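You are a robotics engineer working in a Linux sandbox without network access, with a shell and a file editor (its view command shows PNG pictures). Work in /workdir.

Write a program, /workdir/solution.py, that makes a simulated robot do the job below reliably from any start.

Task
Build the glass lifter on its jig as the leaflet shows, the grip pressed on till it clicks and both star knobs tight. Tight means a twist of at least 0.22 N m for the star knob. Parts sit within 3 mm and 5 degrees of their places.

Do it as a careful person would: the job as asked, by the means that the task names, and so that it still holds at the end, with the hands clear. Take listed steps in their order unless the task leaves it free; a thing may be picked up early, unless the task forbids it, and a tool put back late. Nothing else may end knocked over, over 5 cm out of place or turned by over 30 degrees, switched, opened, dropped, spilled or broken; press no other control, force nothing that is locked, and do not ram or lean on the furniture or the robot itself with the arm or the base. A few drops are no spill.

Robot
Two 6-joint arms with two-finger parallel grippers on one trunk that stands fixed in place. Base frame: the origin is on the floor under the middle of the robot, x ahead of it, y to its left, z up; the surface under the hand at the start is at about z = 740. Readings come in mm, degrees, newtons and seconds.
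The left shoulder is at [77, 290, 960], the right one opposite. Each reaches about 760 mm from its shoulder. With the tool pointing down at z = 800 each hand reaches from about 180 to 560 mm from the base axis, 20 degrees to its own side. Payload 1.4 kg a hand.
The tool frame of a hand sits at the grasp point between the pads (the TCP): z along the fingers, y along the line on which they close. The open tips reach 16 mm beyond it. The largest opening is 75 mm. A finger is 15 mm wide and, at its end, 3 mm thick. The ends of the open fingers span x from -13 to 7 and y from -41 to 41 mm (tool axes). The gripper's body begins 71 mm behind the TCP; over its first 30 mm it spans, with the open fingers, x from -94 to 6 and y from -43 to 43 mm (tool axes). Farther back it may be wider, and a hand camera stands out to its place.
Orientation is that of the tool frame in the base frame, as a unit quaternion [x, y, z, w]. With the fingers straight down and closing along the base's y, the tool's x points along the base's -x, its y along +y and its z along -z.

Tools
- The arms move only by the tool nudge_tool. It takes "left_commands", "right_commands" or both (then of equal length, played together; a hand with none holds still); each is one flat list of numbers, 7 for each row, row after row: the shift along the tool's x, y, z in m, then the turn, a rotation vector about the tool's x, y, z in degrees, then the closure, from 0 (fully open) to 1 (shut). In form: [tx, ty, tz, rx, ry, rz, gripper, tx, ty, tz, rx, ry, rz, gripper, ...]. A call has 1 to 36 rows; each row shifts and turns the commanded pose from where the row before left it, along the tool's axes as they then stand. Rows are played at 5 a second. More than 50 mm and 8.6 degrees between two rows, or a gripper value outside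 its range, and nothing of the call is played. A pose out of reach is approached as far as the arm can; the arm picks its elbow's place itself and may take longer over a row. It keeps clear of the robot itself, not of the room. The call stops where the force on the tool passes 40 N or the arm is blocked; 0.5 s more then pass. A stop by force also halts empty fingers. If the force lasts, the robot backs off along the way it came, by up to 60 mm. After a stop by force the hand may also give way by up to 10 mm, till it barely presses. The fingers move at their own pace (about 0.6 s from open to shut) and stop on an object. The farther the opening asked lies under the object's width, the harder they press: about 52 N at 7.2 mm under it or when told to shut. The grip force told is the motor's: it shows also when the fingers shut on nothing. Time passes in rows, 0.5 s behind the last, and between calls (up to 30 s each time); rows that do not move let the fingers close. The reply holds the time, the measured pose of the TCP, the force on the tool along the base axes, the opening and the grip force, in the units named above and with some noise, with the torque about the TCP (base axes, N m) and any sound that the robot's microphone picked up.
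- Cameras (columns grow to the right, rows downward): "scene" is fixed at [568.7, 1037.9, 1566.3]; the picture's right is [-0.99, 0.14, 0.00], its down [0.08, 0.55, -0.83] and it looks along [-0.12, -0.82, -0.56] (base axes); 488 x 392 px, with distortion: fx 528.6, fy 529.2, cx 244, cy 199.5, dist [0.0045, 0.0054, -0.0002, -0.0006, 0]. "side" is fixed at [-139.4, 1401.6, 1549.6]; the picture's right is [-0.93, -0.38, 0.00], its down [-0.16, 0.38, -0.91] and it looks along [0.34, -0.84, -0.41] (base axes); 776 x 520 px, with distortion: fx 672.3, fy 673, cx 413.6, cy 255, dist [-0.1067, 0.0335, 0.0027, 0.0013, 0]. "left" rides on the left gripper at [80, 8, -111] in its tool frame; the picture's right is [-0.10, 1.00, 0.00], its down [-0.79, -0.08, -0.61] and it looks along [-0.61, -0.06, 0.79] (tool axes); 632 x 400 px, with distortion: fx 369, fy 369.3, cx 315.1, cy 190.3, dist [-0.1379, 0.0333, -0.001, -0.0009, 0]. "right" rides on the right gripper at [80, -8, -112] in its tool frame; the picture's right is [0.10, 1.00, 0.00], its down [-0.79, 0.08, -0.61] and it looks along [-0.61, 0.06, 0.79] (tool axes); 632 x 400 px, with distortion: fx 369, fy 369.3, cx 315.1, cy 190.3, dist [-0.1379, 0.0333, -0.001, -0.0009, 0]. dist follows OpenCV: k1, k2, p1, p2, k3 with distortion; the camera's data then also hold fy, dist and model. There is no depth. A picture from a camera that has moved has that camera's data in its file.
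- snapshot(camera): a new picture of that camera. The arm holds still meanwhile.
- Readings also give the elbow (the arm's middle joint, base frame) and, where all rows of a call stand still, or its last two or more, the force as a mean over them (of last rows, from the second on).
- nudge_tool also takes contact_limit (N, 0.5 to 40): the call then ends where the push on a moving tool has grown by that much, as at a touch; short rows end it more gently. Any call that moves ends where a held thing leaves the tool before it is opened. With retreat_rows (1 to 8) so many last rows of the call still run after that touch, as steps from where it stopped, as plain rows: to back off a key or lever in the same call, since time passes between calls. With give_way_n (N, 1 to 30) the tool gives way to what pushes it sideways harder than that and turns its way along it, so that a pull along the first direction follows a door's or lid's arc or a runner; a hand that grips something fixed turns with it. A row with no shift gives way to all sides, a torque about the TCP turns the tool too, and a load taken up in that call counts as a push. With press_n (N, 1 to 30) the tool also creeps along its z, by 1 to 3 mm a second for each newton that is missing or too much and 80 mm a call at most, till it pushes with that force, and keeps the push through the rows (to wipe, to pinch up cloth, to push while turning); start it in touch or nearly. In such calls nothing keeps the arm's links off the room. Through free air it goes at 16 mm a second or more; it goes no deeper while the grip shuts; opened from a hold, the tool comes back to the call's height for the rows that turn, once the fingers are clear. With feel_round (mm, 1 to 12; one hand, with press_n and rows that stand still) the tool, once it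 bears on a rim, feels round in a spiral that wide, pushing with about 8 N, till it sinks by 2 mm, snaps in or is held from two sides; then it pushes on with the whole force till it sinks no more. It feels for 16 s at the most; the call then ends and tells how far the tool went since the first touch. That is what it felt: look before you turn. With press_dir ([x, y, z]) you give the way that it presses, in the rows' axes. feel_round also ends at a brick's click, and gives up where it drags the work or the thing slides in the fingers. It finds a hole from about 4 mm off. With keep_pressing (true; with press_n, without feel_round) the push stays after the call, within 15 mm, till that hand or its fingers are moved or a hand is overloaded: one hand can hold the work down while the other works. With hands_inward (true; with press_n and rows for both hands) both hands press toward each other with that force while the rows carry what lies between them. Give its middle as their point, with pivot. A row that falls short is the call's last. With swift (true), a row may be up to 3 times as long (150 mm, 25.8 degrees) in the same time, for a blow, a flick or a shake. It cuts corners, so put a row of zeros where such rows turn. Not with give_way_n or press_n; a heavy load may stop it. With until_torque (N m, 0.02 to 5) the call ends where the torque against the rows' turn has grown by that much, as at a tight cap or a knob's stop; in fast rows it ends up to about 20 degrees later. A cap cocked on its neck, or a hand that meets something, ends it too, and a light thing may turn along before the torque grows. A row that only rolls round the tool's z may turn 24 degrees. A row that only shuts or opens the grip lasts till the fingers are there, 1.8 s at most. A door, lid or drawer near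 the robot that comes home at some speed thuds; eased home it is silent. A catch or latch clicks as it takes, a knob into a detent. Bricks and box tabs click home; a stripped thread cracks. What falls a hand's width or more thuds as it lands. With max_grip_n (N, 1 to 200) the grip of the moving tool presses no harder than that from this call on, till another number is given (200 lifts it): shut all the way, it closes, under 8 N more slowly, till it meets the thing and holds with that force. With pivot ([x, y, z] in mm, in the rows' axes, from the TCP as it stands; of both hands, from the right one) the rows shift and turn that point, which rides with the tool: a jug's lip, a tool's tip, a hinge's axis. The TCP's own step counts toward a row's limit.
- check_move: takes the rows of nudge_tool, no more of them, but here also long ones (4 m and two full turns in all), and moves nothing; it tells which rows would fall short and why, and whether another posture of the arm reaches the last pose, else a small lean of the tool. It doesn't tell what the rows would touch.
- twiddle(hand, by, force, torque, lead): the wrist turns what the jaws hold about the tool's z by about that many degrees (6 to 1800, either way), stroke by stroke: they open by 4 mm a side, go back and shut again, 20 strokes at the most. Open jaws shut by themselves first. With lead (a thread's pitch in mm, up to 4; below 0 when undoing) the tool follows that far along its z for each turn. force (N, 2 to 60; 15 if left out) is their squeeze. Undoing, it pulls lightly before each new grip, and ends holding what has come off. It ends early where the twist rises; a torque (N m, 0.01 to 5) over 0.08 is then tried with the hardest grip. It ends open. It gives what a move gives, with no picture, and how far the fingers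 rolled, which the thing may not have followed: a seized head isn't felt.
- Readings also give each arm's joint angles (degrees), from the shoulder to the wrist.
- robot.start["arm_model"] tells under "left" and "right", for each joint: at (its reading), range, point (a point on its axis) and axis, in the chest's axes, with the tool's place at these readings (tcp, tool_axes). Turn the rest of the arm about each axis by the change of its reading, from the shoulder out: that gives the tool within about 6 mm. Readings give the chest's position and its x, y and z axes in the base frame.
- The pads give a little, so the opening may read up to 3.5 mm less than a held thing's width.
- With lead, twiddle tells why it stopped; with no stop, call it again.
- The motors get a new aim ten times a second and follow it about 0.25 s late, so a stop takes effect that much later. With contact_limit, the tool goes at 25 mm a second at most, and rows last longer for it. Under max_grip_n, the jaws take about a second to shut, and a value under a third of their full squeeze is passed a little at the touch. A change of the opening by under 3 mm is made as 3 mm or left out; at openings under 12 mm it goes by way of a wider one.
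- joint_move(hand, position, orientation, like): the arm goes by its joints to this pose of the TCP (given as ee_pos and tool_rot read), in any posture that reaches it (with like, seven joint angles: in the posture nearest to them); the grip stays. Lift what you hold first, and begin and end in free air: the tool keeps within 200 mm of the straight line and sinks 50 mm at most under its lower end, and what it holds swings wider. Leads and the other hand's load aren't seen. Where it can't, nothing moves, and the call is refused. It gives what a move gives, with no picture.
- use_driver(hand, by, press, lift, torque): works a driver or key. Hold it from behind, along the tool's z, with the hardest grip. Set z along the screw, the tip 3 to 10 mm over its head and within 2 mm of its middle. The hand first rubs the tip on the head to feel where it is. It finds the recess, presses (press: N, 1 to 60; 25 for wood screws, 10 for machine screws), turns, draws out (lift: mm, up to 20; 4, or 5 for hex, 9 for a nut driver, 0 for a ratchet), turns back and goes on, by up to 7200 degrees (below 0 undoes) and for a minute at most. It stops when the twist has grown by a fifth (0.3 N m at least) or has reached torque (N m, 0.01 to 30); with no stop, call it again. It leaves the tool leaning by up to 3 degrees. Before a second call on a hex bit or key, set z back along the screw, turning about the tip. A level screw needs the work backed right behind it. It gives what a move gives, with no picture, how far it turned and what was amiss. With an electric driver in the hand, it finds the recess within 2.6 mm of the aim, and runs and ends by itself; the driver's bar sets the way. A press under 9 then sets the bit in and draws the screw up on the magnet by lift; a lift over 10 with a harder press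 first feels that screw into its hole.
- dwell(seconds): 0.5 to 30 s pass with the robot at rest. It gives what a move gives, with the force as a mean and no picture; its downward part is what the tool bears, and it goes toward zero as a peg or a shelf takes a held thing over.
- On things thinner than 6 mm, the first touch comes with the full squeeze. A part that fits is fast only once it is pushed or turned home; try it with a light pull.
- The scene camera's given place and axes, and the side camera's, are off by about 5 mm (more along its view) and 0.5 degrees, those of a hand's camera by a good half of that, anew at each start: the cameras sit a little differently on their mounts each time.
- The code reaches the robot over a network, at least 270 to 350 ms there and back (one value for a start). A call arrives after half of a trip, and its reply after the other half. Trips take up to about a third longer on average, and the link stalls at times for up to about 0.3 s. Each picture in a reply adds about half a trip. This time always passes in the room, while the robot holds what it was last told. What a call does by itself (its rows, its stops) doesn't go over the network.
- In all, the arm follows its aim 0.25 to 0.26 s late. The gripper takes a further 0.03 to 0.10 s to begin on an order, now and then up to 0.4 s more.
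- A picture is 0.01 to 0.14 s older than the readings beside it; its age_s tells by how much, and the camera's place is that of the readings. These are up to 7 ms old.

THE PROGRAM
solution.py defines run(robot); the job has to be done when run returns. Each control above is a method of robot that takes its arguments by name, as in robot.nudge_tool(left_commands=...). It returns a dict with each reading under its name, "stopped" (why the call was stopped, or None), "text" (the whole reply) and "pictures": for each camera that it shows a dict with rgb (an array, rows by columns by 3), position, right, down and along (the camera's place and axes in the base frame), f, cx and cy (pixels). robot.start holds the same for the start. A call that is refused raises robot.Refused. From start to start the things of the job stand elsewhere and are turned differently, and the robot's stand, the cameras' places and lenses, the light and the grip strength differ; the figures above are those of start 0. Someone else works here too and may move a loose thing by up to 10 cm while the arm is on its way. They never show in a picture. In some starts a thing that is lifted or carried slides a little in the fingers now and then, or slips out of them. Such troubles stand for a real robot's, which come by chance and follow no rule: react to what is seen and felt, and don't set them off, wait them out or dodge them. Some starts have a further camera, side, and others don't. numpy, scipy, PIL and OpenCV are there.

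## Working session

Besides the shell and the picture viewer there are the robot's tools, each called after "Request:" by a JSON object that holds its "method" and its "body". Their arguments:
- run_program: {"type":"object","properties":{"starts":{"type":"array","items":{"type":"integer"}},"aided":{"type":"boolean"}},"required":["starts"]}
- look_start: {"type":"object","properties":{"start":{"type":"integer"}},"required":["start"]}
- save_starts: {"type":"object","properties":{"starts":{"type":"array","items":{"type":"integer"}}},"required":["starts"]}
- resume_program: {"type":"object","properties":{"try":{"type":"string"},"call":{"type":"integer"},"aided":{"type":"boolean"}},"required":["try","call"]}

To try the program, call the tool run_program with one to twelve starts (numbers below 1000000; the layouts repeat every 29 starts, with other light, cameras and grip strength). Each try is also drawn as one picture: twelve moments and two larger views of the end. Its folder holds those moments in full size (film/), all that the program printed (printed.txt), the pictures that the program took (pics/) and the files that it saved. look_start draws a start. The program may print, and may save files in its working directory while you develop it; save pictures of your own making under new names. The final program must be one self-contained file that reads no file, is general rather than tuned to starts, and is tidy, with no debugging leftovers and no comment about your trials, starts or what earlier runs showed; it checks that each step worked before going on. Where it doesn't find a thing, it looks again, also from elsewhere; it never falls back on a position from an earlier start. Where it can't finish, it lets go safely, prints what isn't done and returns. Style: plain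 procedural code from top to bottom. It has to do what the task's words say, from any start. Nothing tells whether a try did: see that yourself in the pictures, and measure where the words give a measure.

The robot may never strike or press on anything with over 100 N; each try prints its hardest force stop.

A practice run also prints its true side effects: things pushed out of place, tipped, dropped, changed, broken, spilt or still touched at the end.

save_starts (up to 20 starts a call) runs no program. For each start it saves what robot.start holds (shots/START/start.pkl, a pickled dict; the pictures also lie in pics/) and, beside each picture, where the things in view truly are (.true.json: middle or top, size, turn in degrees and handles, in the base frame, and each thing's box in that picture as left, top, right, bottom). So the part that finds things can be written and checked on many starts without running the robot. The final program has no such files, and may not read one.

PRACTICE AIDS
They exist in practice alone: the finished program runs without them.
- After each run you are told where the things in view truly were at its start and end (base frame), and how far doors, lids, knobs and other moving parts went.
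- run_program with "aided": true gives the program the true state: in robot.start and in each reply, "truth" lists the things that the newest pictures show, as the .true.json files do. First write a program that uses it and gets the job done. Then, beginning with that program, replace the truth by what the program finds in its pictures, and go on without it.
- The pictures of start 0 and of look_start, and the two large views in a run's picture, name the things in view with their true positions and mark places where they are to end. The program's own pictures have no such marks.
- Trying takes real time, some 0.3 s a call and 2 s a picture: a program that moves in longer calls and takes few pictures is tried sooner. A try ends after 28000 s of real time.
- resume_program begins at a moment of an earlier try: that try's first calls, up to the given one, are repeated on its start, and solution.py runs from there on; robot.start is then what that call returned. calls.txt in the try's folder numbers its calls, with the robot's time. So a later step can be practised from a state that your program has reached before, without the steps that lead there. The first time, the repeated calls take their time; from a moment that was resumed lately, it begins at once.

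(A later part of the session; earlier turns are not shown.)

View /workdir/tmp/m.png

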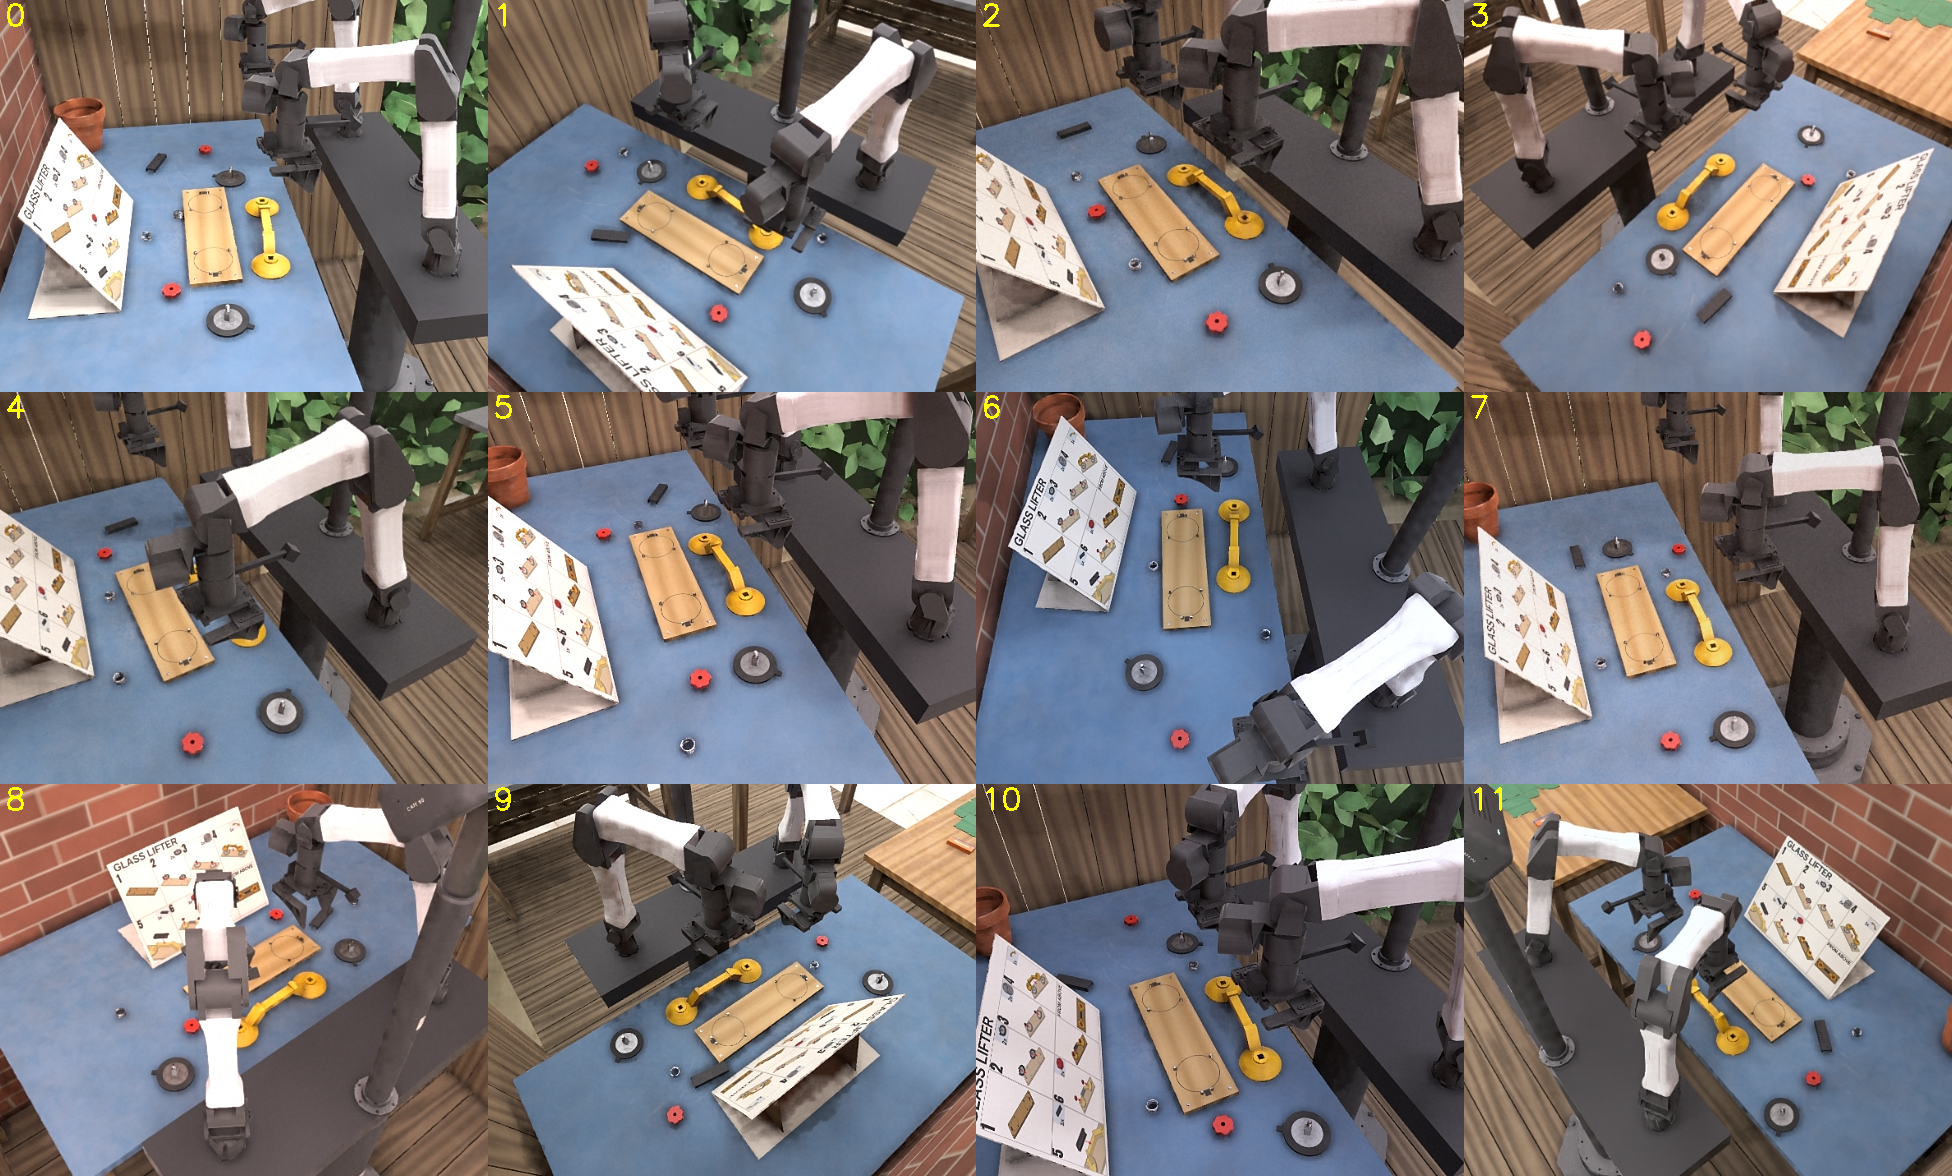

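```bash
cd /workdir; cat > lib0.py <<'EOF'
import numpy as np, pickle
from scipy.spatial.transform import Rotation as Rot
ST={}
def pose(r,h): return np.array(r[h+'_ee_pos'],float), Rot.from_quat(r[h+'_tool_rot']).as_matrix()
def down(yaw=0,pitch=0):
    R0=np.array([[-1,0,0],[0,1,0],[0,0,-1.]])
    return Rot.from_euler('z',yaw,degrees=True).as_matrix()@Rot.from_euler('y',-pitch,degrees=True).as_matrix()@R0
def rows(p0,R0,p1,R1,g,step=40,ang=8):
    rv=Rot.from_matrix(R0.T@R1).as_rotvec()
    n=int(max(1,np.ceil(np.linalg.norm(p1-p0)/step),np.ceil(np.degrees(np.linalg.norm(rv))/ang)))
    out=[];R=R0.copy()
    for i in range(n):
        out+=list(R.T@(p1-p0)/n/1000)+list(np.degrees(rv)/n)+[g]
        R=R@Rot.from_rotvec(rv/n).as_matrix()
    return [float(x) for x in out]
EOF
cat > solution.py <<'EOF'
exec(open('/workdir/lib0.py').read())
def run(robot):
    r=robot.start
    def go(h,p,R,g=0,**k):
        nonlocal r
        p0,R0=pose(r,h)
        r=robot.nudge_tool(**{h+'_commands':rows(p0,R0,np.array(p,float),R,g)},**k)
        p1,R1=pose(r,h)
        print('go',h,p,'err',np.round(p1-p,1),np.round(np.degrees(Rot.from_matrix(R1@R.T).as_rotvec()),1),r['stopped'],list(r['pictures']),r['time'])
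    go('right',[300,-400,980],down(0))
    print(r['text'])
    for i in range(3):
        r=robot.nudge_tool(right_commands=[0]*7); print(r['right_ee_pos'],r['right_tool_rot'],r['time'])
    for p,yaw,pitch in [([480,165,1000],0,35),([520,165,960],0,35),([520,65,960],0,35),([520,-35,960],0,35),([560,165,900],0,35),([560,65,900],0,35),([560,-35,900],0,35)]:
        go('left',p,down(yaw,pitch))
        s=robot.snapshot(camera='left')
        print(s['text'])
EOF
```

```text
(no output)
```

Request:
{"method": "run_program", "body": {"starts": [1], "aided": true}}

```text
start 1: the program ran to its end; ended at 21 s after 18 calls; force stops 0; side effects: none; picture: runs/002_start1/film.png
truly, at the start (base frame, mm): suction pad middle [370.0, 319.0, 763.0], turned 58.0 degrees; coil spring middle [212.0, 264.0, 747.0], turned -41.0 degrees; suction pad middle [288.0, -269.0, 763.0], turned 2.0 degrees; coil spring middle [272.0, -393.0, 747.0], turned 162.0 degrees; lifter body middle [263.0, 14.0, 766.0], turned -99.0 degrees; handle grip middle [516.0, -210.0, 747.0], turned 118.0 degrees; star knob middle [531.0, 153.0, 749.0], turned -173.0 degrees; star knob middle [370.0, -429.0, 749.0], turned 107.0 degrees; leaflet middle [690.0, 65.0, 873.0], turned -94.0 degrees
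truly, at the end (base frame, mm): suction pad middle [370.0, 319.0, 763.0], turned 58.0 degrees; coil spring middle [212.0, 264.0, 747.0], turned -41.0 degrees; suction pad middle [288.0, -269.0, 763.0], turned 2.0 degrees; coil spring middle [272.0, -393.0, 747.0], turned 162.0 degrees; lifter body middle [263.0, 14.0, 766.0], turned -99.0 degrees; handle grip middle [516.0, -210.0, 747.0], turned 118.0 degrees; star knob middle [531.0, 153.0, 749.0], turned -173.0 degrees; star knob middle [370.0, -429.0, 749.0], turned 107.0 degrees; leaflet middle [690.0, 65.0, 873.0], turned -94.0 degrees
go right [300, -400, 980] err [-9.3  7.  -0.3] [ 0.8  1.3 -1.9] None [] 2.3
time: 2.3
left_ee_pos: [337.6, 210.0, 956.9]
left_tool_rot: [0.004, 1.0, -0.002, 0.006]
left_force: [0.9, -0.4, 0.7]
left_ft_torque: [-0.01, 0.01, -0.01]
left_width: 75.1
left_grip_force: 0.0
left_joint angles: [15.7, 13.0, 0.0, 95.3, 71.0, 90.0, 15.4]
left_elbow: [135.9, 279.0, 1217.1]
right_ee_pos: [290.7, -393.0, 979.7]
right_tool_rot: [0.017, 1.0, 0.007, -0.011]
right_force: [-1.4, 0.5, 0.3]
right_ft_torque: [0.07, 0.02, -0.01]
right_width: 75.1
right_grip_force: 0.1
right_joint angles: [-19.1, 5.3, 0.0, 99.4, 76.8, 89.7, -17.1]
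right_elbow: [102.1, -314.1, 1223.0]
right joints allow a turn about the tool's z of: [140.0, -100.0]
chest position: [0.1, 0.0, 960.1]
chest axes: [[1.0, 0.0, 0.0], [0.0, 1.0, 0.0], [0.0, 0.0, 1.0]]
[291.1, -394.3, 979.9] [0.007, 1.0, 0.005, -0.01] 3.4
[291.3, -394.4, 979.9] [0.007, 1.0, 0.005, -0.01] 4.5
[291.4, -394.5, 980.0] [0.007, 1.0, 0.005, -0.01] 5.5
go left [480, 165, 1000] err [-14.8   3.6  -3.5] [ 0.1  3.  -0.7] None [] 7.4
taken
go left [520, 165, 960] err [ 0.5 -4.7  0.8] [-0.3 -0.   0.5] None [] 9.2
taken
go left [520, 65, 960] err [17.3 -2.6 11.8] [-1.4 -4.  -1.5] None [] 11.2
taken
go left [520, -35, 960] err [7.7 8.4 1.8] [-0.8 -1.  -0.1] None [] 13.2
taken
go left [560, 165, 900] err [-18.   16.1 -19.5] [3.7 4.5 3.8] None [] 15.8
taken
go left [560, 65, 900] err [ 0.5 -9.1 29.9] [-2.9 -4.4 -3.8] None [] 17.9
taken
go left [560, -35, 900] err [ 2.6 15.3  4.1] [-0.5 -0.4 -0.6] None [] 19.9
taken
```

```bash
cd /workdir; ls runs/002_start1 runs/002_start1/*/; cat runs/002_start1/calls.txt | cut -c1-200; python3 -c "
import cv2,glob,numpy as np
fs=sorted(glob.glob('runs/002_start1/pics/*left.png'))
ims=[cv2.rotate(cv2.imread(f),cv2.ROTATE_180) for f in fs][-7:]
ims+= [np.zeros_like(ims[0])]*2
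cv2.imwrite('tmp/m.png',np.vstack([np.hstack(ims[i*3:i*3+3]) for i in range(3)]))
"
```

```text
runs/002_start1:
calls.txt
film
film.png
pics
printed.txt
solution.py

runs/002_start1/film/:
00_0s.png
01_0s.png
02_6s.png
03_6s.png
04_6s.png
05_11s.png
06_11s.png
07_16s.png
08_16s.png
09_16s.png
10_21s.png
11_21s.png

runs/002_start1/pics/:
000_left.json
000_left.png
000_right.json
000_right.png
000_scene.json
000_scene.png
000_side.json
000_side.png
007_left.json
007_left.png
009_left.json
009_left.png
012_left.json
012_left.png
014_left.json
014_left.png
016_left.json
016_left.png
019_left.json
019_left.png
021_left.json
021_left.png
1 2.3 s nudge_tool
2 3.4 s nudge_tool
3 4.5 s nudge_tool
4 5.5 s nudge_tool
5 7.4 s nudge_tool
6 7.7 s snapshot
7 9.2 s nudge_tool
8 9.5 s snapshot
9 11.2 s nudge_tool
10 11.5 s snapshot
11 13.2 s nudge_tool
12 13.6 s snapshot
13 15.8 s nudge_tool
14 16.2 s snapshot
15 17.9 s nudge_tool
16 18.2 s snapshot
17 19.9 s nudge_tool
18 20.3 s snapshot
```

View /workdir/tmp/m.png

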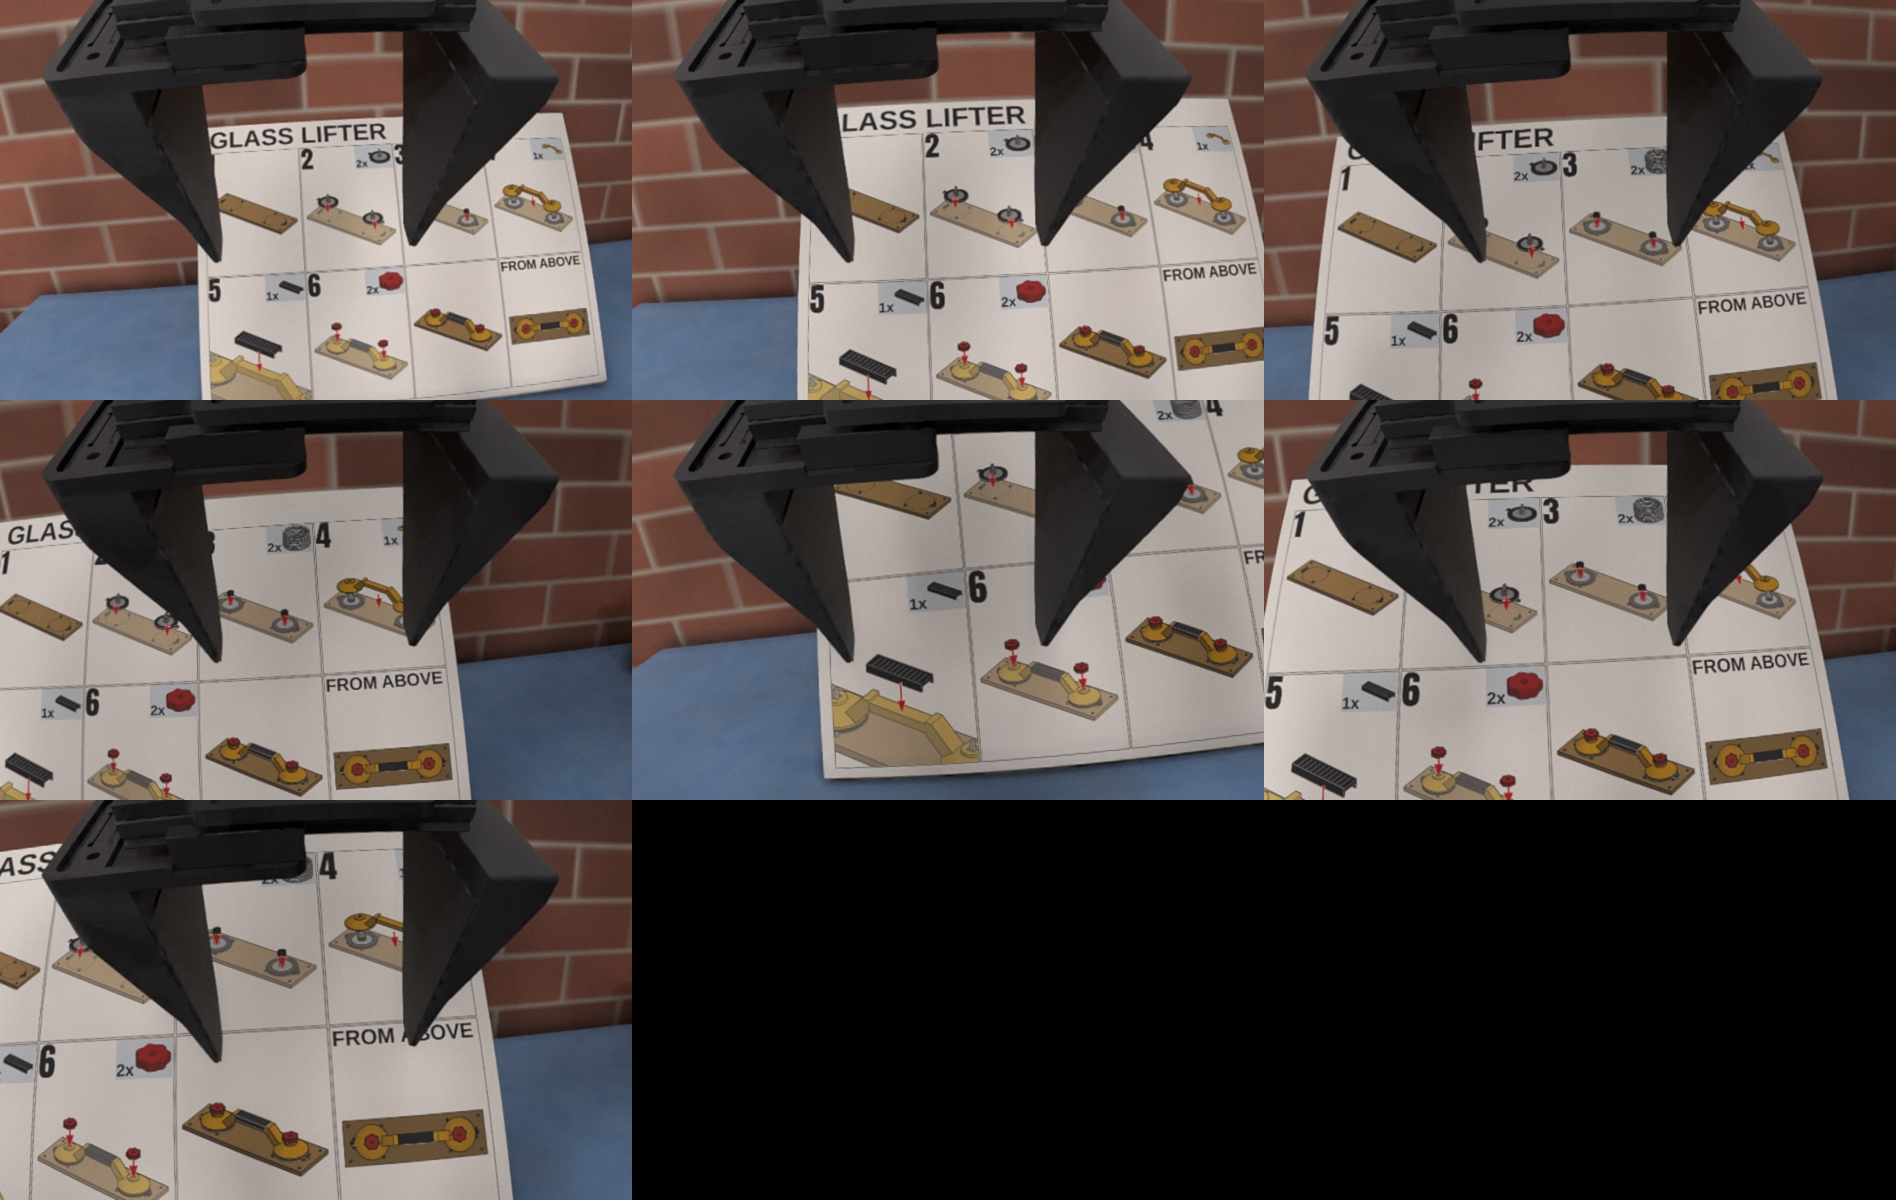

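```bash
cd /workdir; cat >> lib0.py <<'EOF'
CAM={'left':np.array([80,8,-111.]),'right':np.array([80,-8,-112.])}
class Arm:
    def __init__(s,robot):
        s.robot=robot; s.r=robot.start; s.cmd={h:pose(s.r,h) for h in('left','right')}; s.log=[]
    def go(s,h,p,R,g=0,fix=2,**k):
        p=np.array(p,float)
        p0,R0=s.cmd[h]
        s.r=s.robot.nudge_tool(**{h+'_commands':rows(p0,R0,p,R,g)},**k); s.cmd[h]=(p,R)
        for i in range(fix+1):
            p1,R1=pose(s.r,h)
            print('go',h,p,'err',np.round(p1-p,1),np.round(np.degrees(Rot.from_matrix(R1@R.T).as_rotvec()),1),s.r['stopped'],s.r['time'])
            if i==fix: break
            p0,R0=s.cmd[h]; pn=p0+(p-p1); Rn=R@R1.T@R0
            s.r=s.robot.nudge_tool(**{h+'_commands':rows(p0,R0,pn,Rn,g)},**k); s.cmd[h]=(pn,Rn)
    def snap(s,h,tag=''):
        x=s.robot.snapshot(camera=h)
        s.log.append((tag,h,s.r,x))
        return x
    def save(s):
        pickle.dump([(a,b,dict(c),dict(d)) for a,b,c,d in s.log],open('log.pkl','wb'))
EOF
cat > solution.py <<'EOF'
exec(open('/workdir/lib0.py').read())
def run(robot):
    a=Arm(robot)
    a.go('right',[300,-400,980],down(0),fix=0)
    for p,yaw,pitch in [([520,110,990],0,35),([610,115,935],0,35),([605,15,935],0,35),([600,-75,935],0,35),([550,-75,820],0,35),([555,10,820],0,35),([562,110,820],0,35),([570,215,820],0,35)]:
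        a.go('left',p,down(yaw,pitch),fix=1)
        s=a.snap('left')
    print(s.keys(), s.get('truth'))
    a.go('left',[400,200,900],down(0),fix=0)
    for p,yaw in [([390,319,820],0),([370,319,810],-45),([230,264,790],0),([420,150,790],0),([420,140,790],-45),([290,130,820],0),([500,150,790],0)]:
        a.go('left',np.array(p)*[1,1,0]+[0,0,850],down(yaw),fix=0)
        a.go('left',p,down(yaw),fix=1)
        s=a.snap('left')
        a.go('left',np.array(p)*[1,1,0]+[0,0,850],down(yaw),fix=0)
    a.go('left',[330,300,950],down(0),fix=0)
    for p,yaw in [([400,-110,790],0),([400,-10,850],0),([290,-100,820],0),([300,10,830],0),([500,-210,800],28),([500,-210,800],-62)]:
        a.go('right',np.array(p)*[1,1,0]+[0,0,860],down(yaw),fix=0)
        a.go('right',p,down(yaw),fix=1)
        s=a.snap('right')
        a.go('right',np.array(p)*[1,1,0]+[0,0,860],down(yaw),fix=0)
    a.save()
EOF
```

```text
(no output)
```

Request:
{"method": "run_program", "body": {"starts": [1], "aided": true}}

```text
start 1: the program ran to its end; ended at 143 s after 92 calls; force stops 0; side effects: none; picture: runs/003_start1/film.png
truly, at the start (base frame, mm): suction pad middle [370.0, 319.0, 763.0], turned 58.0 degrees; coil spring middle [212.0, 264.0, 747.0], turned -41.0 degrees; suction pad middle [288.0, -269.0, 763.0], turned 2.0 degrees; coil spring middle [272.0, -393.0, 747.0], turned 162.0 degrees; lifter body middle [263.0, 14.0, 766.0], turned -99.0 degrees; handle grip middle [516.0, -210.0, 747.0], turned 118.0 degrees; star knob middle [531.0, 153.0, 749.0], turned -173.0 degrees; star knob middle [370.0, -429.0, 749.0], turned 107.0 degrees; leaflet middle [690.0, 65.0, 873.0], turned -94.0 degrees
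truly, at the end (base frame, mm): suction pad middle [370.0, 319.0, 763.0], turned 58.0 degrees; coil spring middle [212.0, 264.0, 747.0], turned -41.0 degrees; suction pad middle [288.0, -269.0, 763.0], turned 2.0 degrees; coil spring middle [272.0, -393.0, 747.0], turned 162.0 degrees; lifter body middle [263.0, 14.0, 766.0], turned -99.0 degrees; handle grip middle [516.0, -210.0, 747.0], turned 118.0 degrees; star knob middle [531.0, 153.0, 749.0], turned -173.0 degrees; star knob middle [370.0, -429.0, 749.0], turned 107.0 degrees; leaflet middle [690.0, 65.0, 873.0], turned -94.0 degrees; clay plant pot middle [765.0, -550.0, 810.0], turned -90.0 degrees
.] err [ 21.  301.3  -6. ] [-1.6  3.4 -5.8] None 86.6
go left [290. 130. 820.] err [ 23.1 301.7   6.5] [-0.6  1.6 -4.6] None 87.7
go left [290. 130. 820.] err [-19.8   4.2   0.5] [-1.3 -0.2 -1.1] None 90.2
go left [290. 130. 850.] err [ 26.5 302.7  -3.4] [ 0.3 -0.2 -1.5] None 93.3
go left [500. 150. 850.] err [ 20.  295.4  -1.4] [ 0.2 -1.1 -4. ] None 95.5
go left [500. 150. 790.] err [ -0.5 289.6 -14.7] [-1.6  4.5 -3.7] None 96.7
go left [500. 150. 790.] err [-4.2 -4.7 10.7] [-1.  -3.4 -1.6] None 99.2
go left [500. 150. 850.] err [ 17.9 291.3  -0.5] [ 0.5 -1.1 -2.1] None 102.2
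go left [330. 300. 950.] err [ 23.7 299.8 -28.5] [-1.9  2.6 -1.9] None 104.5
go right [ 400. -110.  860.] err [-7.  -4.7  4.6] [0.3 0.7 1.3] None 107.2
go right [ 400. -110.  790.] err [-4.4 -2.1 10.5] [0.2 1.  0.5] None 108.5
go right [ 400. -110.  790.] err [4.4 1.6 1.8] [ 0.8 -0.8  0.1] None 109.6
go right [ 400. -110.  860.] err [ -2.3  -3.2 -11.8] [-0.3  1.   0. ] None 112.0
go right [400. -10. 860.] err [5.5 0.4 6.2] [ 1.6 -1.9  1.4] None 113.4
go right [400. -10. 850.] err [ 2.1 -1.5 15.3] [ 1.  -0.9  0.7] None 114.5
go right [400. -10. 850.] err [ 0.  -1.5 -0.9] [ 0.   0.5 -0.1] None 115.7
go right [400. -10. 860.] err [-0.5 -2.5 -7.9] [-0.1  0.7 -0.2] None 117.4
go right [ 290. -100.  860.] err [-8.2 -3.8 -2.8] [-1.6  2.7 -0.5] None 119.0
go right [ 290. -100.  820.] err [-4.1 -0.4 10.6] [-0.1  0.6 -0.3] None 120.2
go right [ 290. -100.  820.] err [ 3.4  4.8 -0.3] [ 0.7 -0.6 -0.3] None 121.2
go right [ 290. -100.  860.] err [  0.1   2.  -10.7] [ 0.2  0.1 -0.2] None 123.1
go right [300.  10. 860.] err [3.7 2.1 4. ] [ 2.1 -1.5  1. ] None 124.6
go right [300.  10. 830.] err [-0.7 -1.6 12.2] [0.3 0.1 0.3] None 125.6
go right [300.  10. 830.] err [ 1.6  1.5 -0.2] [0.3 0.  0.1] None 126.7
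go right [300.  10. 860.] err [ -3.   -4.2 -18.4] [-1.   1.3  0. ] None 128.5
go right [ 500. -210.  860.] err [6.1 3.1 6.9] [ 0.6 -2.7 -2.2] None 131.0
go right [ 500. -210.  800.] err [-4.1 -0.6 12.7] [-0.1  0.4 -0.9] None 132.4
go right [ 500. -210.  800.] err [ 3.2  0.3 -0.2] [ 0.1 -0.8 -0.2] None 133.6
go right [ 500. -210.  860.] err [ -0.5  -0.8 -18.8] [-0.2  0.8  0. ] None 135.5
go right [ 500. -210.  860.] err [ -8.1   1.6 -12.5] [-0.3  2.7  2.8] None 138.8
go right [ 500. -210.  800.] err [-1.8  2.7 16.5] [ 0.1 -0.3  1.2] None 140.0
go right [ 500. -210.  800.] err [ 3.   0.4 -2.6] [ 0.  -0.4  0.2] None 141.1
go right [ 500. -210.  860.] err [  1.4   0.1 -17.8] [0.  0.3 0.2] None 142.9
```

```bash
cd /workdir; cut -c1-400 runs/003_start1/printed.txt | head -50; cat > mont.py <<'EOF'
import cv2,glob,numpy as np,sys
def mont(fs,cols=3,rot=True,out='/workdir/tmp/m.png',scale=1,gain=1):
    ims=[]
    for f in fs:
        im=cv2.imread(f) if isinstance(f,str) else f
        if rot: im=cv2.rotate(im,cv2.ROTATE_180)
        im=cv2.resize(im,None,fx=scale,fy=scale,interpolation=cv2.INTER_CUBIC)
        if gain!=1: im=(255*(im/255.)**(1/gain)).astype(np.uint8)
        im=im.copy()
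        if isinstance(f,str): cv2.putText(im,f.split('/')[-1][:-4],(5,20),0,.6,(0,255,255),2)
        ims.append(im)
    H=max(i.shape[0] for i in ims);W=max(i.shape[1] for i in ims)
    ims=[cv2.copyMakeBorder(i,0,H-i.shape[0],0,W-i.shape[1],0) for i in ims]
    while len(ims)%cols: ims.append(np.zeros_like(ims[0]))
    cv2.imwrite(out,np.vstack([np.hstack(ims[i:i+cols]) for i in range(0,len(ims),cols)]))
EOF
python3 -c "
from mont import *
fs=sorted(glob.glob('runs/003_start1/pics/*.png'))[4:]
print(fs)
mont(fs[:9],gain=1.4);mont(fs[9:],out='tmp/m2.png',gain=1.4)
"
```

```text
go right [ 300. -400.  980.] err [-9.3  7.  -0.3] [ 0.8  1.3 -1.9] None 2.3
go left [520. 110. 990.] err [-10.    4.6   0.1] [-0.1  1.8 -0.9] None 4.6
go left [520. 110. 990.] err [ 0.5  1.5 -0.8] [0.1 0.1 0. ] None 5.7
go left [610. 115. 935.] err [ 2.2 -0.4  7.4] [-0.  -1.8  1.2] None 7.8
go left [610. 115. 935.] err [-0.6 -3.1  4.2] [-0.3 -0.2 -0.3] None 9.1
go left [605.  15. 935.] err [ 3.8 62.2  7.3] [-1.  -0.4 -2.1] None 10.9
go left [605.  15. 935.] err [ 2.6 61.7  5.5] [-1.1 -0.1 -1.5] None 12.0
go left [600. -75. 935.] err [  3.1 144.6   3.8] [-0.9  0.3 -2.2] None 13.6
go left [600. -75. 935.] err [  2.4 144.2   2.7] [-0.8  0.4 -1.9] None 14.8
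go left [550. -75. 820.] err [ -2.5 291.2 -24.1] [ 0.4  5.8 -1.6] None 17.3
go left [550. -75. 820.] err [  1.9 -14.9  44.2] [-4.6 -6.8 -3.7] None 19.7
go left [555.  10. 820.] err [ 11.5 288.7 -16.9] [-0.7  2.7 -0.9] None 23.1
go left [555.  10. 820.] err [-12.8  -5.8  27.1] [-2.  -2.7 -4.2] None 25.8
go left [562. 110. 820.] err [ 25.6 289.4   2.5] [-0.2 -1.  -0.9] None 29.2
go left [562. 110. 820.] err [-16.3  -9.6   7.5] [-2.3  0.1 -4.8] None 31.7
go left [570. 215. 820.] err [ 34.9 288.8   3.4] [ 0.4 -1.1 -1.4] None 35.1
go left [570. 215. 820.] err [-29.2  -5.8 -19.2] [-1.9  4.6 -4.6] None 37.6
dict_keys(['stopped', 'text', 'taken', 'truth', 'pictures']) [{'name': 'suction pad', 'centre': [370.0, 319.0, 763.0], 'size': [103.0, 90.0, 47.0], 'yaw': 58.0, 'tilt': 0, 'foot_top_z': [740.0, 787.0]}, {'name': 'coil spring', 'centre': [212.0, 264.0, 747.0], 'size': [25.0, 25.0, 14.0], 'yaw': -41.0, 'tilt': 0, 'foot_top_z': [740.0, 754.0]}, {'name': 'suction pad', 'centre': [288.0, -269.0, 763.0]
go left [400. 200. 900.] err [ 38.2 293.7  -2.9] [-0.6 -2.3 -1.8] None 40.6
go left [390. 319. 850.] err [ 46.6 296.7  -5.3] [ 0.1 -1.8 -2.3] None 42.3
go left [390. 319. 820.] err [ 28.2 284.  -14.9] [-3.8  3.  -2.9] None 43.3
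go left [390. 319. 820.] err [-12.7   9.9   7.8] [ 0.8  0.1 -2.6] None 45.8
go left [390. 319. 850.] err [ 39.3 300.   -0.8] [ 1.   0.  -2.6] None 49.2
go left [370. 319. 850.] err [ 27.2 292.9 -20.8] [-2.3  3.9 -1.1] None 51.3
go left [370. 319. 810.] err [ 28.3 294.4  -3.8] [-1.5  2.9 -2.7] None 52.3
go left [370. 319. 810.] err [-12.9   4.5  -1.6] [-0.2  0.4 -2.8] None 54.8
go left [370. 319. 850.] err [ 39.7 301.4  -1.2] [ 1.  -0.4 -2.3] None 58.0
go left [230. 264. 850.] err [ 29.4 301.9  -9.1] [-2.8  3.2 -5.6] None 60.0
go left [230. 264. 790.] err [ 30.1 302.7   3.3] [-1.4  2.1 -4.2] None 61.3
go left [230. 264. 790.] err [-18.1   6.2  -1. ] [-0.3  0.5 -1.9] None 63.8
go left [230. 264. 850.] err [ 39.4 308.6  -2. ] [ 1.5 -0.5 -2.1] None 66.8
go left [420. 150. 850.] err [ 30.7 298.   -0.8] [ 0.5 -1.  -5. ] None 68.9
go left [420. 150. 790.] err [ 21.6 293.5   5.9] [-0.6  1.9 -4.2] None 70.2
go left [420. 150. 790.] err [-25.5   5.1 -11.7] [-0.2  1.3 -1.1] None 72.7
go left [420. 150. 850.] err [ 31.3 296.1  -2. ] [ 0.3 -1.1 -1.6] None 75.7
go left [420. 140. 850.] err [ 17.5 296.9 -13.8] [-1.   3.6 -0.8] None 77.7
go left [420. 140. 790.] err [ 21.6 298.4   6.6] [-0.5  1.6 -2.4] None 79.0
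go left [420. 140. 790.] err [-11.2  -4.6   1.1] [-1.9 -1.9 -3.1] None 81.5
go left [420. 140. 850.] err [ 31.2 297.6   1.2] [ 0.3 -1.6 -1.6] None 84.6
go left [290. 130. 850.] err [ 21.  301.3  -6. ] [-1.6  3.4 -5.8] None 86.6
go left [290. 130. 820.] err [ 23.1 301.7   6.5] [-0.6  1.6 -4.6] None 87.7
go left [290. 130. 820.] err [-19.8   4.2   0.5] [-1.3 -0.2 -1.1] None 90.2
go left [290. 130. 850.] err [ 26.5 302.7  -3.4] [ 0.3 -0.2 -1.5] None 93.3
go left [500. 150. 850.] err [ 20.  295.4  -1.4] [ 0.2 -1.1 -4. ] None 95.5
go left [500. 150. 790.] err [ -0.5 289.6 -14.7] [-1.6  4.5 -3.7] None 96.7
go left [500. 150. 790.] err [-4.2 -4.7 10.7] [-1.  -3.4 -1.6] None 99.2
go left [500. 150. 850.] err [ 17.9 291.3  -0.5] [ 0.5 -1.1 -2.1] None 102.2
go left [330. 300. 950.] err [ 23.7 299.8 -28.5] [-1.9  2.6 -1.9] None 104.5
go right [ 400. -110.  860.] err [-7.  -4.7  4.6] [0.3 0.7 1.3] None 107.2
go right [ 400. -110.  790.] err [-4.4 -2.1 10.5] [0.2 1.  0.5] None 108.5
['runs/003_start1/pics/005_left.png', 'runs/003_start1/pics/008_left.png', 'runs/003_start1/pics/012_left.png', 'runs/003_start1/pics/015_left.png', 'runs/003_start1/pics/019_left.png', 'runs/003_start1/pics/023_left.png', 'runs/003_start1/pics/027_left.png', 'runs/003_start1/pics/031_left.png', 'runs/003_start1/pics/038_left.png', 'runs/003_start1/pics/044_left.png', 'runs/003_start1/pics/051_left.png', 'runs/003_start1/pics/057_left.png', 'runs/003_start1/pics/064_left.png', 'runs/003_start1/pics/070_left.png', 'runs/003_start1/pics/077_left.png', 'runs/003_start1/pics/084_right.png', 'runs/003_start1/pics/090_right.png', 'runs/003_start1/pics/096_right.png', 'runs/003_start1/pics/102_right.png', 'runs/003_start1/pics/108_right.png', 'runs/003_start1/pics/114_right.png']
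```

View /workdir/tmp/m.png

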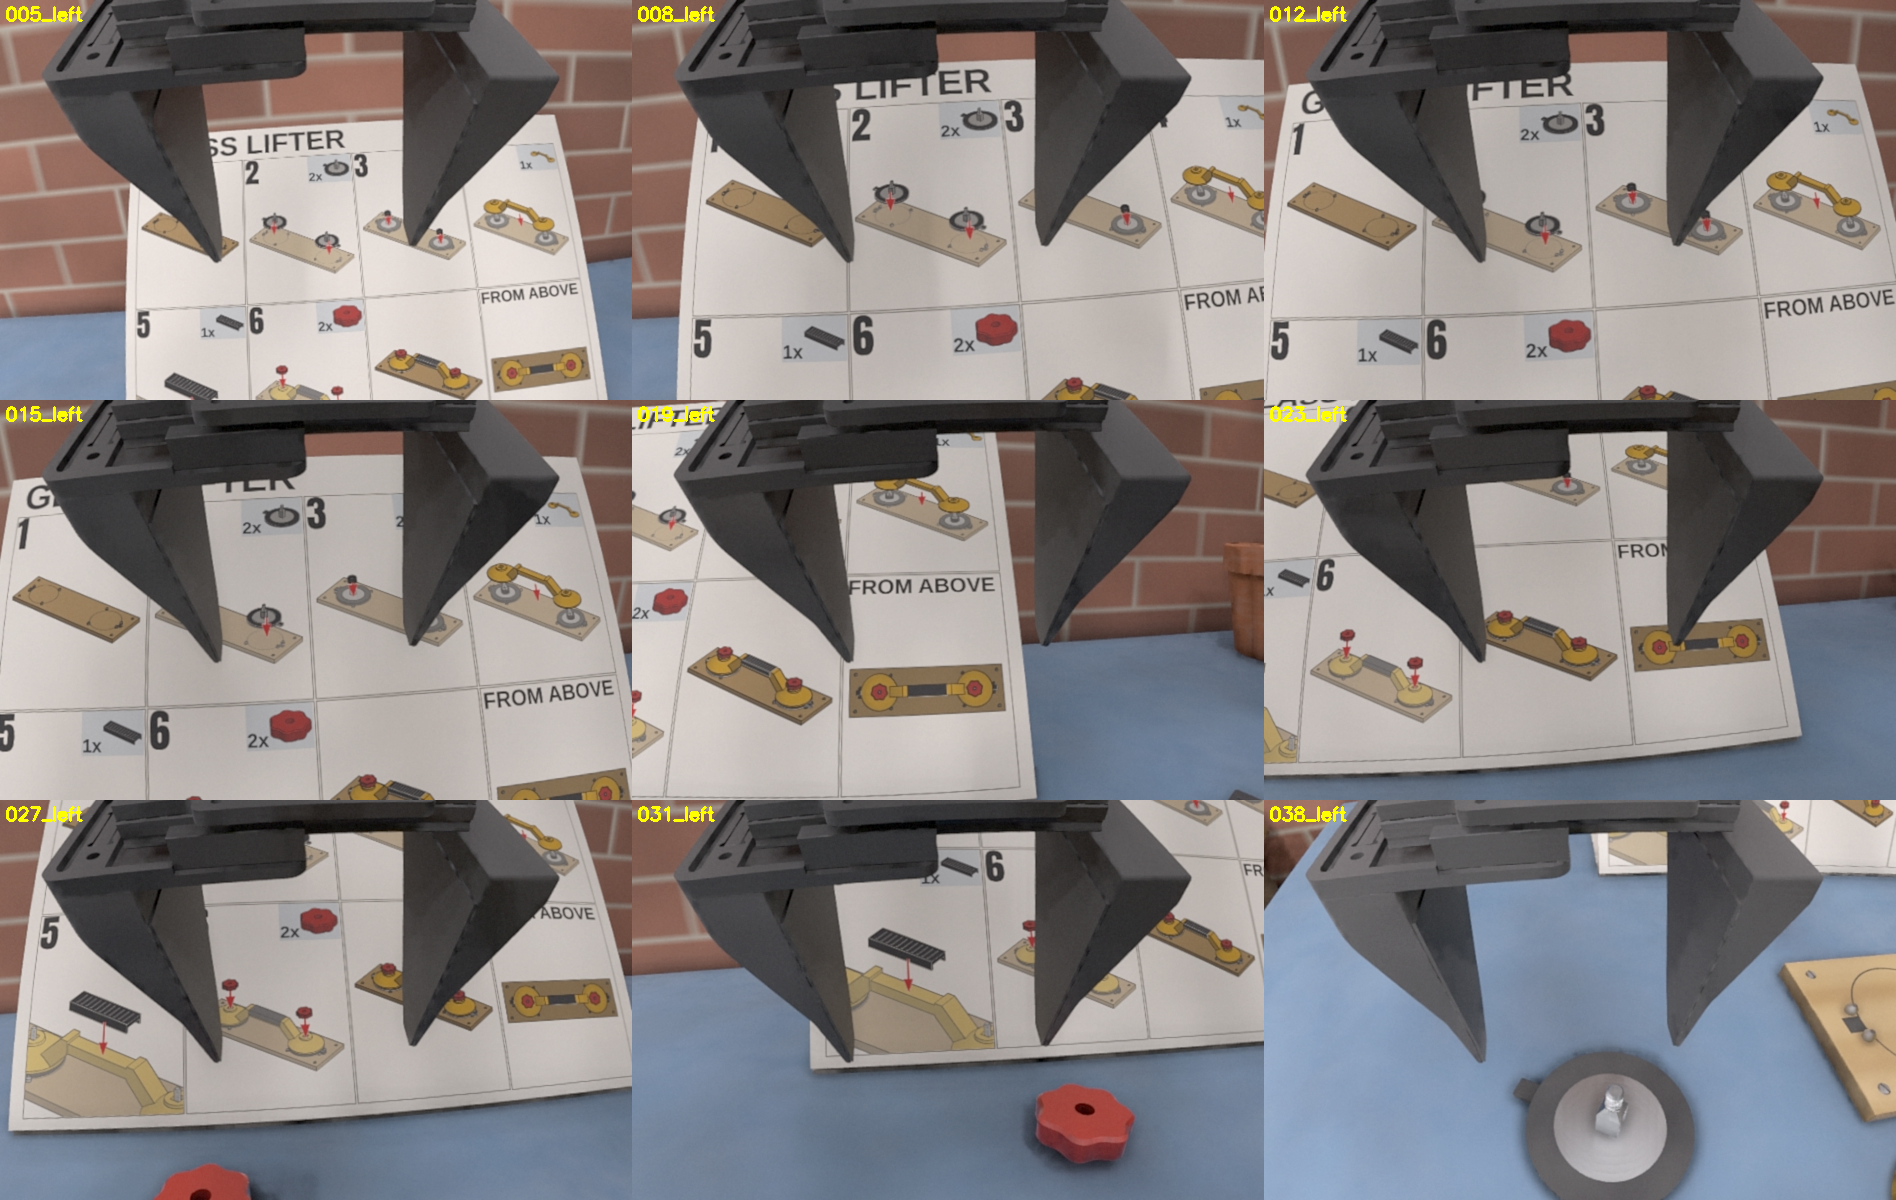

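View /workdir/tmp/m2.png

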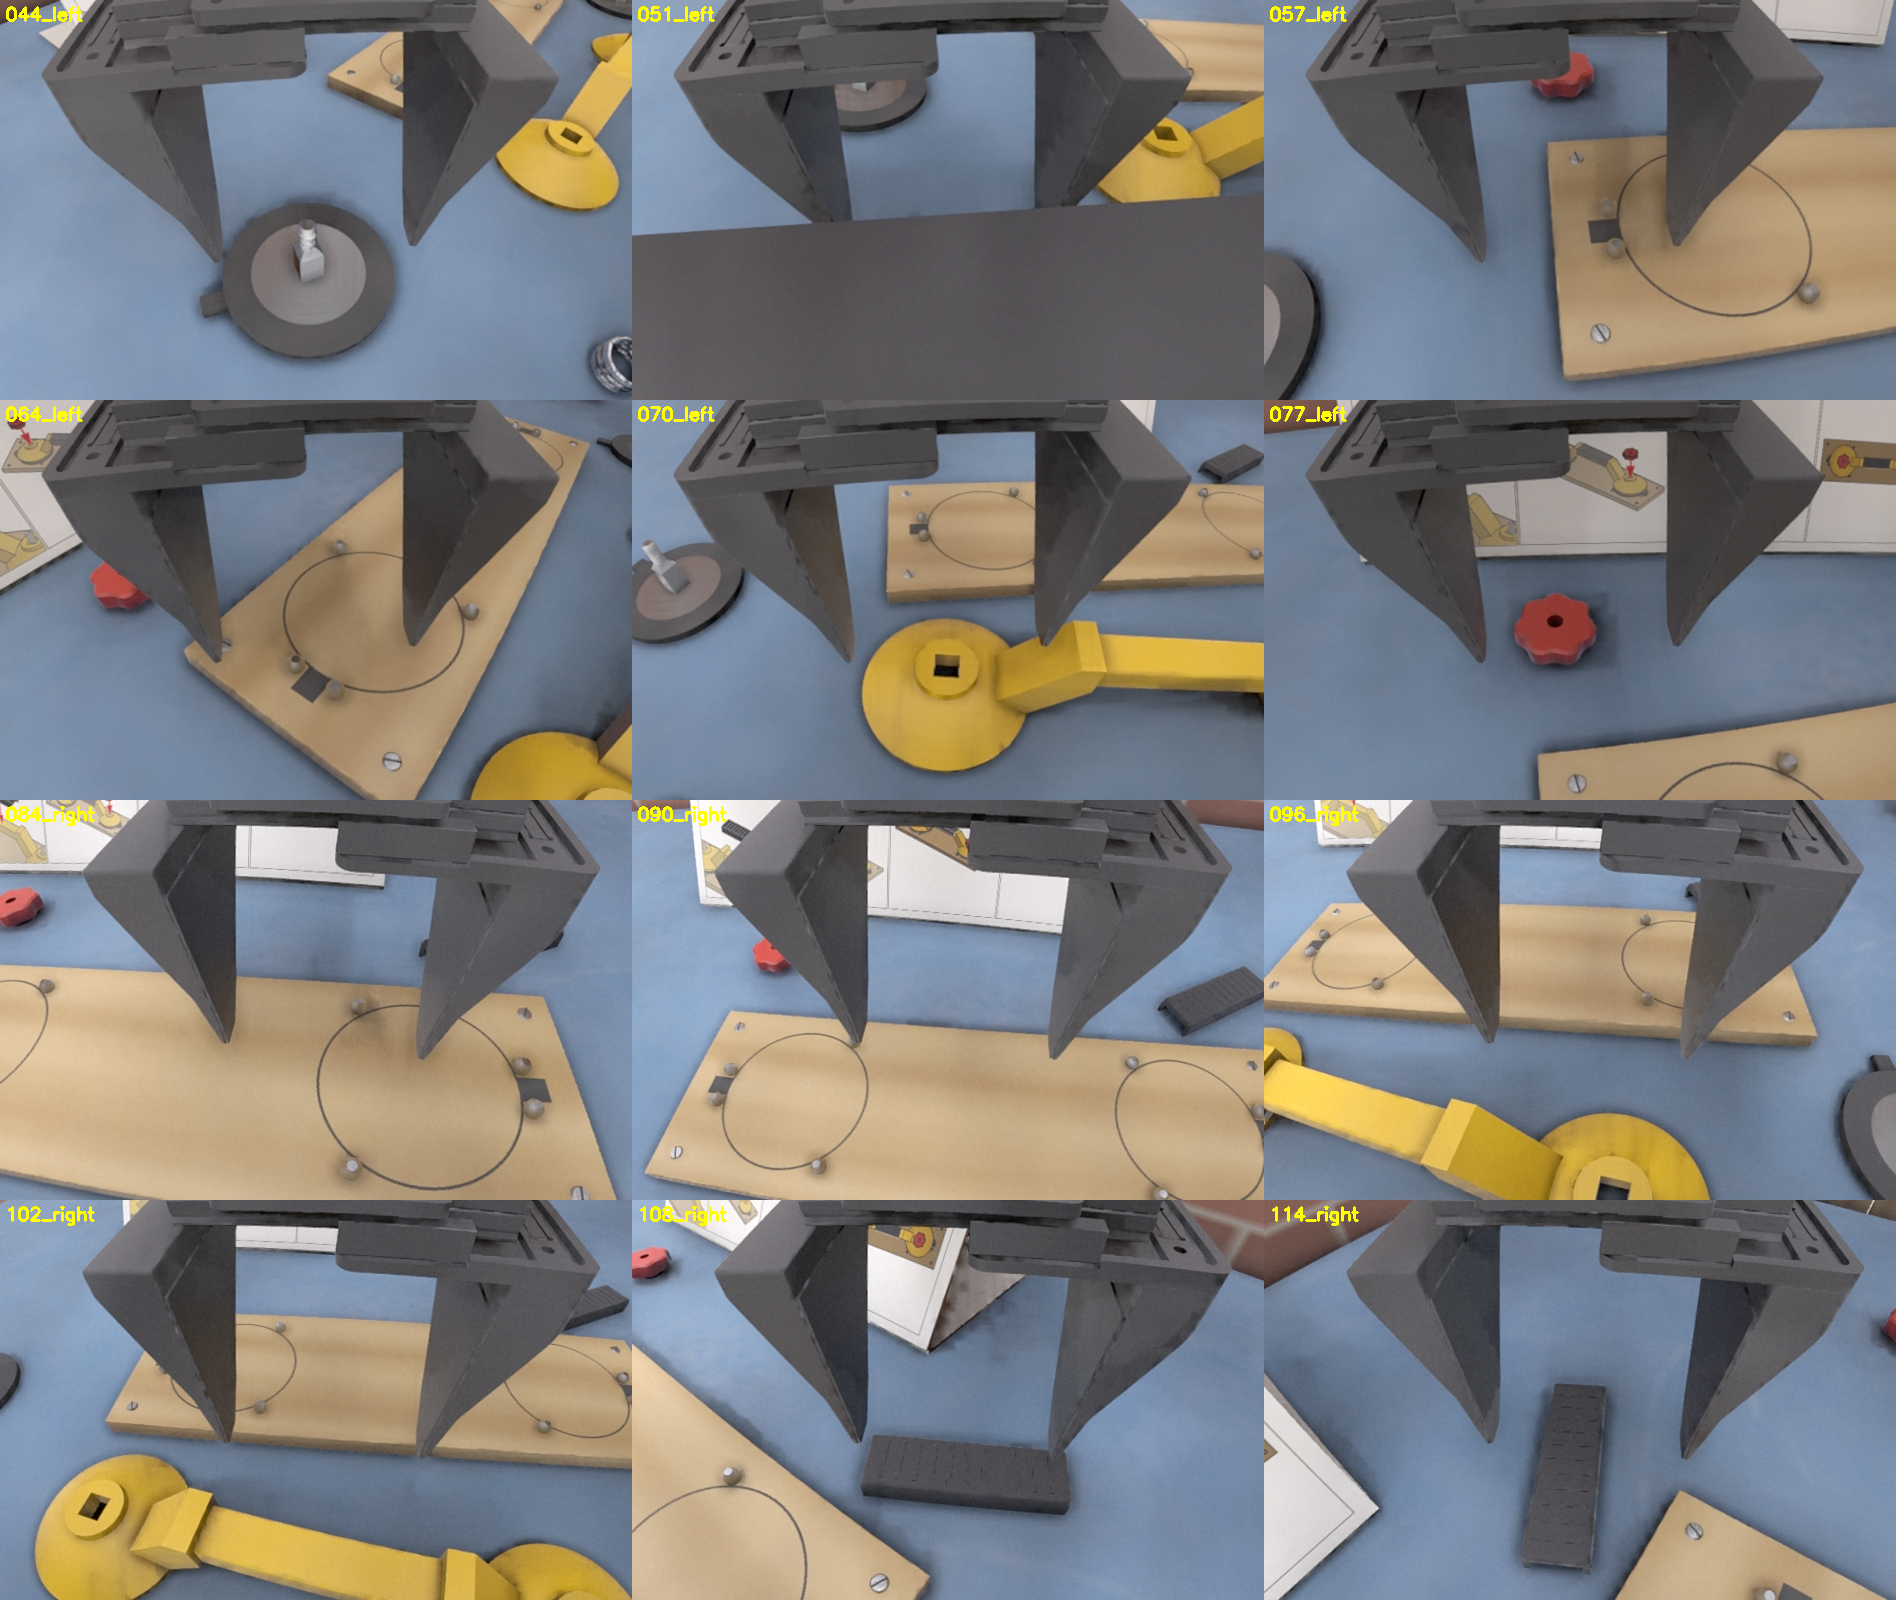

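```bash
cd /workdir; python3 -c "
from mont import *
P='runs/003_start1/pics/'
def crop(f,x,y,w,h,s):
    im=cv2.rotate(cv2.imread(P+f+'.png'),cv2.ROTATE_180)[y:y+h,x:x+w]
    return cv2.resize(im,None,fx=s,fy=s,interpolation=cv2.INTER_CUBIC)
mont([crop('044_left',190,190,210,175,3),crop('038_left',240,225,210,175,3),crop('064_left',270,130,210,175,3),crop('070_left',220,200,210,175,3),crop('077_left',200,150,210,175,3),crop('114_right',210,180,252,210,2.5),crop('019_left',210,240,180,100,3.5),crop('031_left',170,110,210,160,3),crop('008_left',210,160,180,120,3.5)],rot=False,gain=1.4)
"
```

```text
(no output)
```

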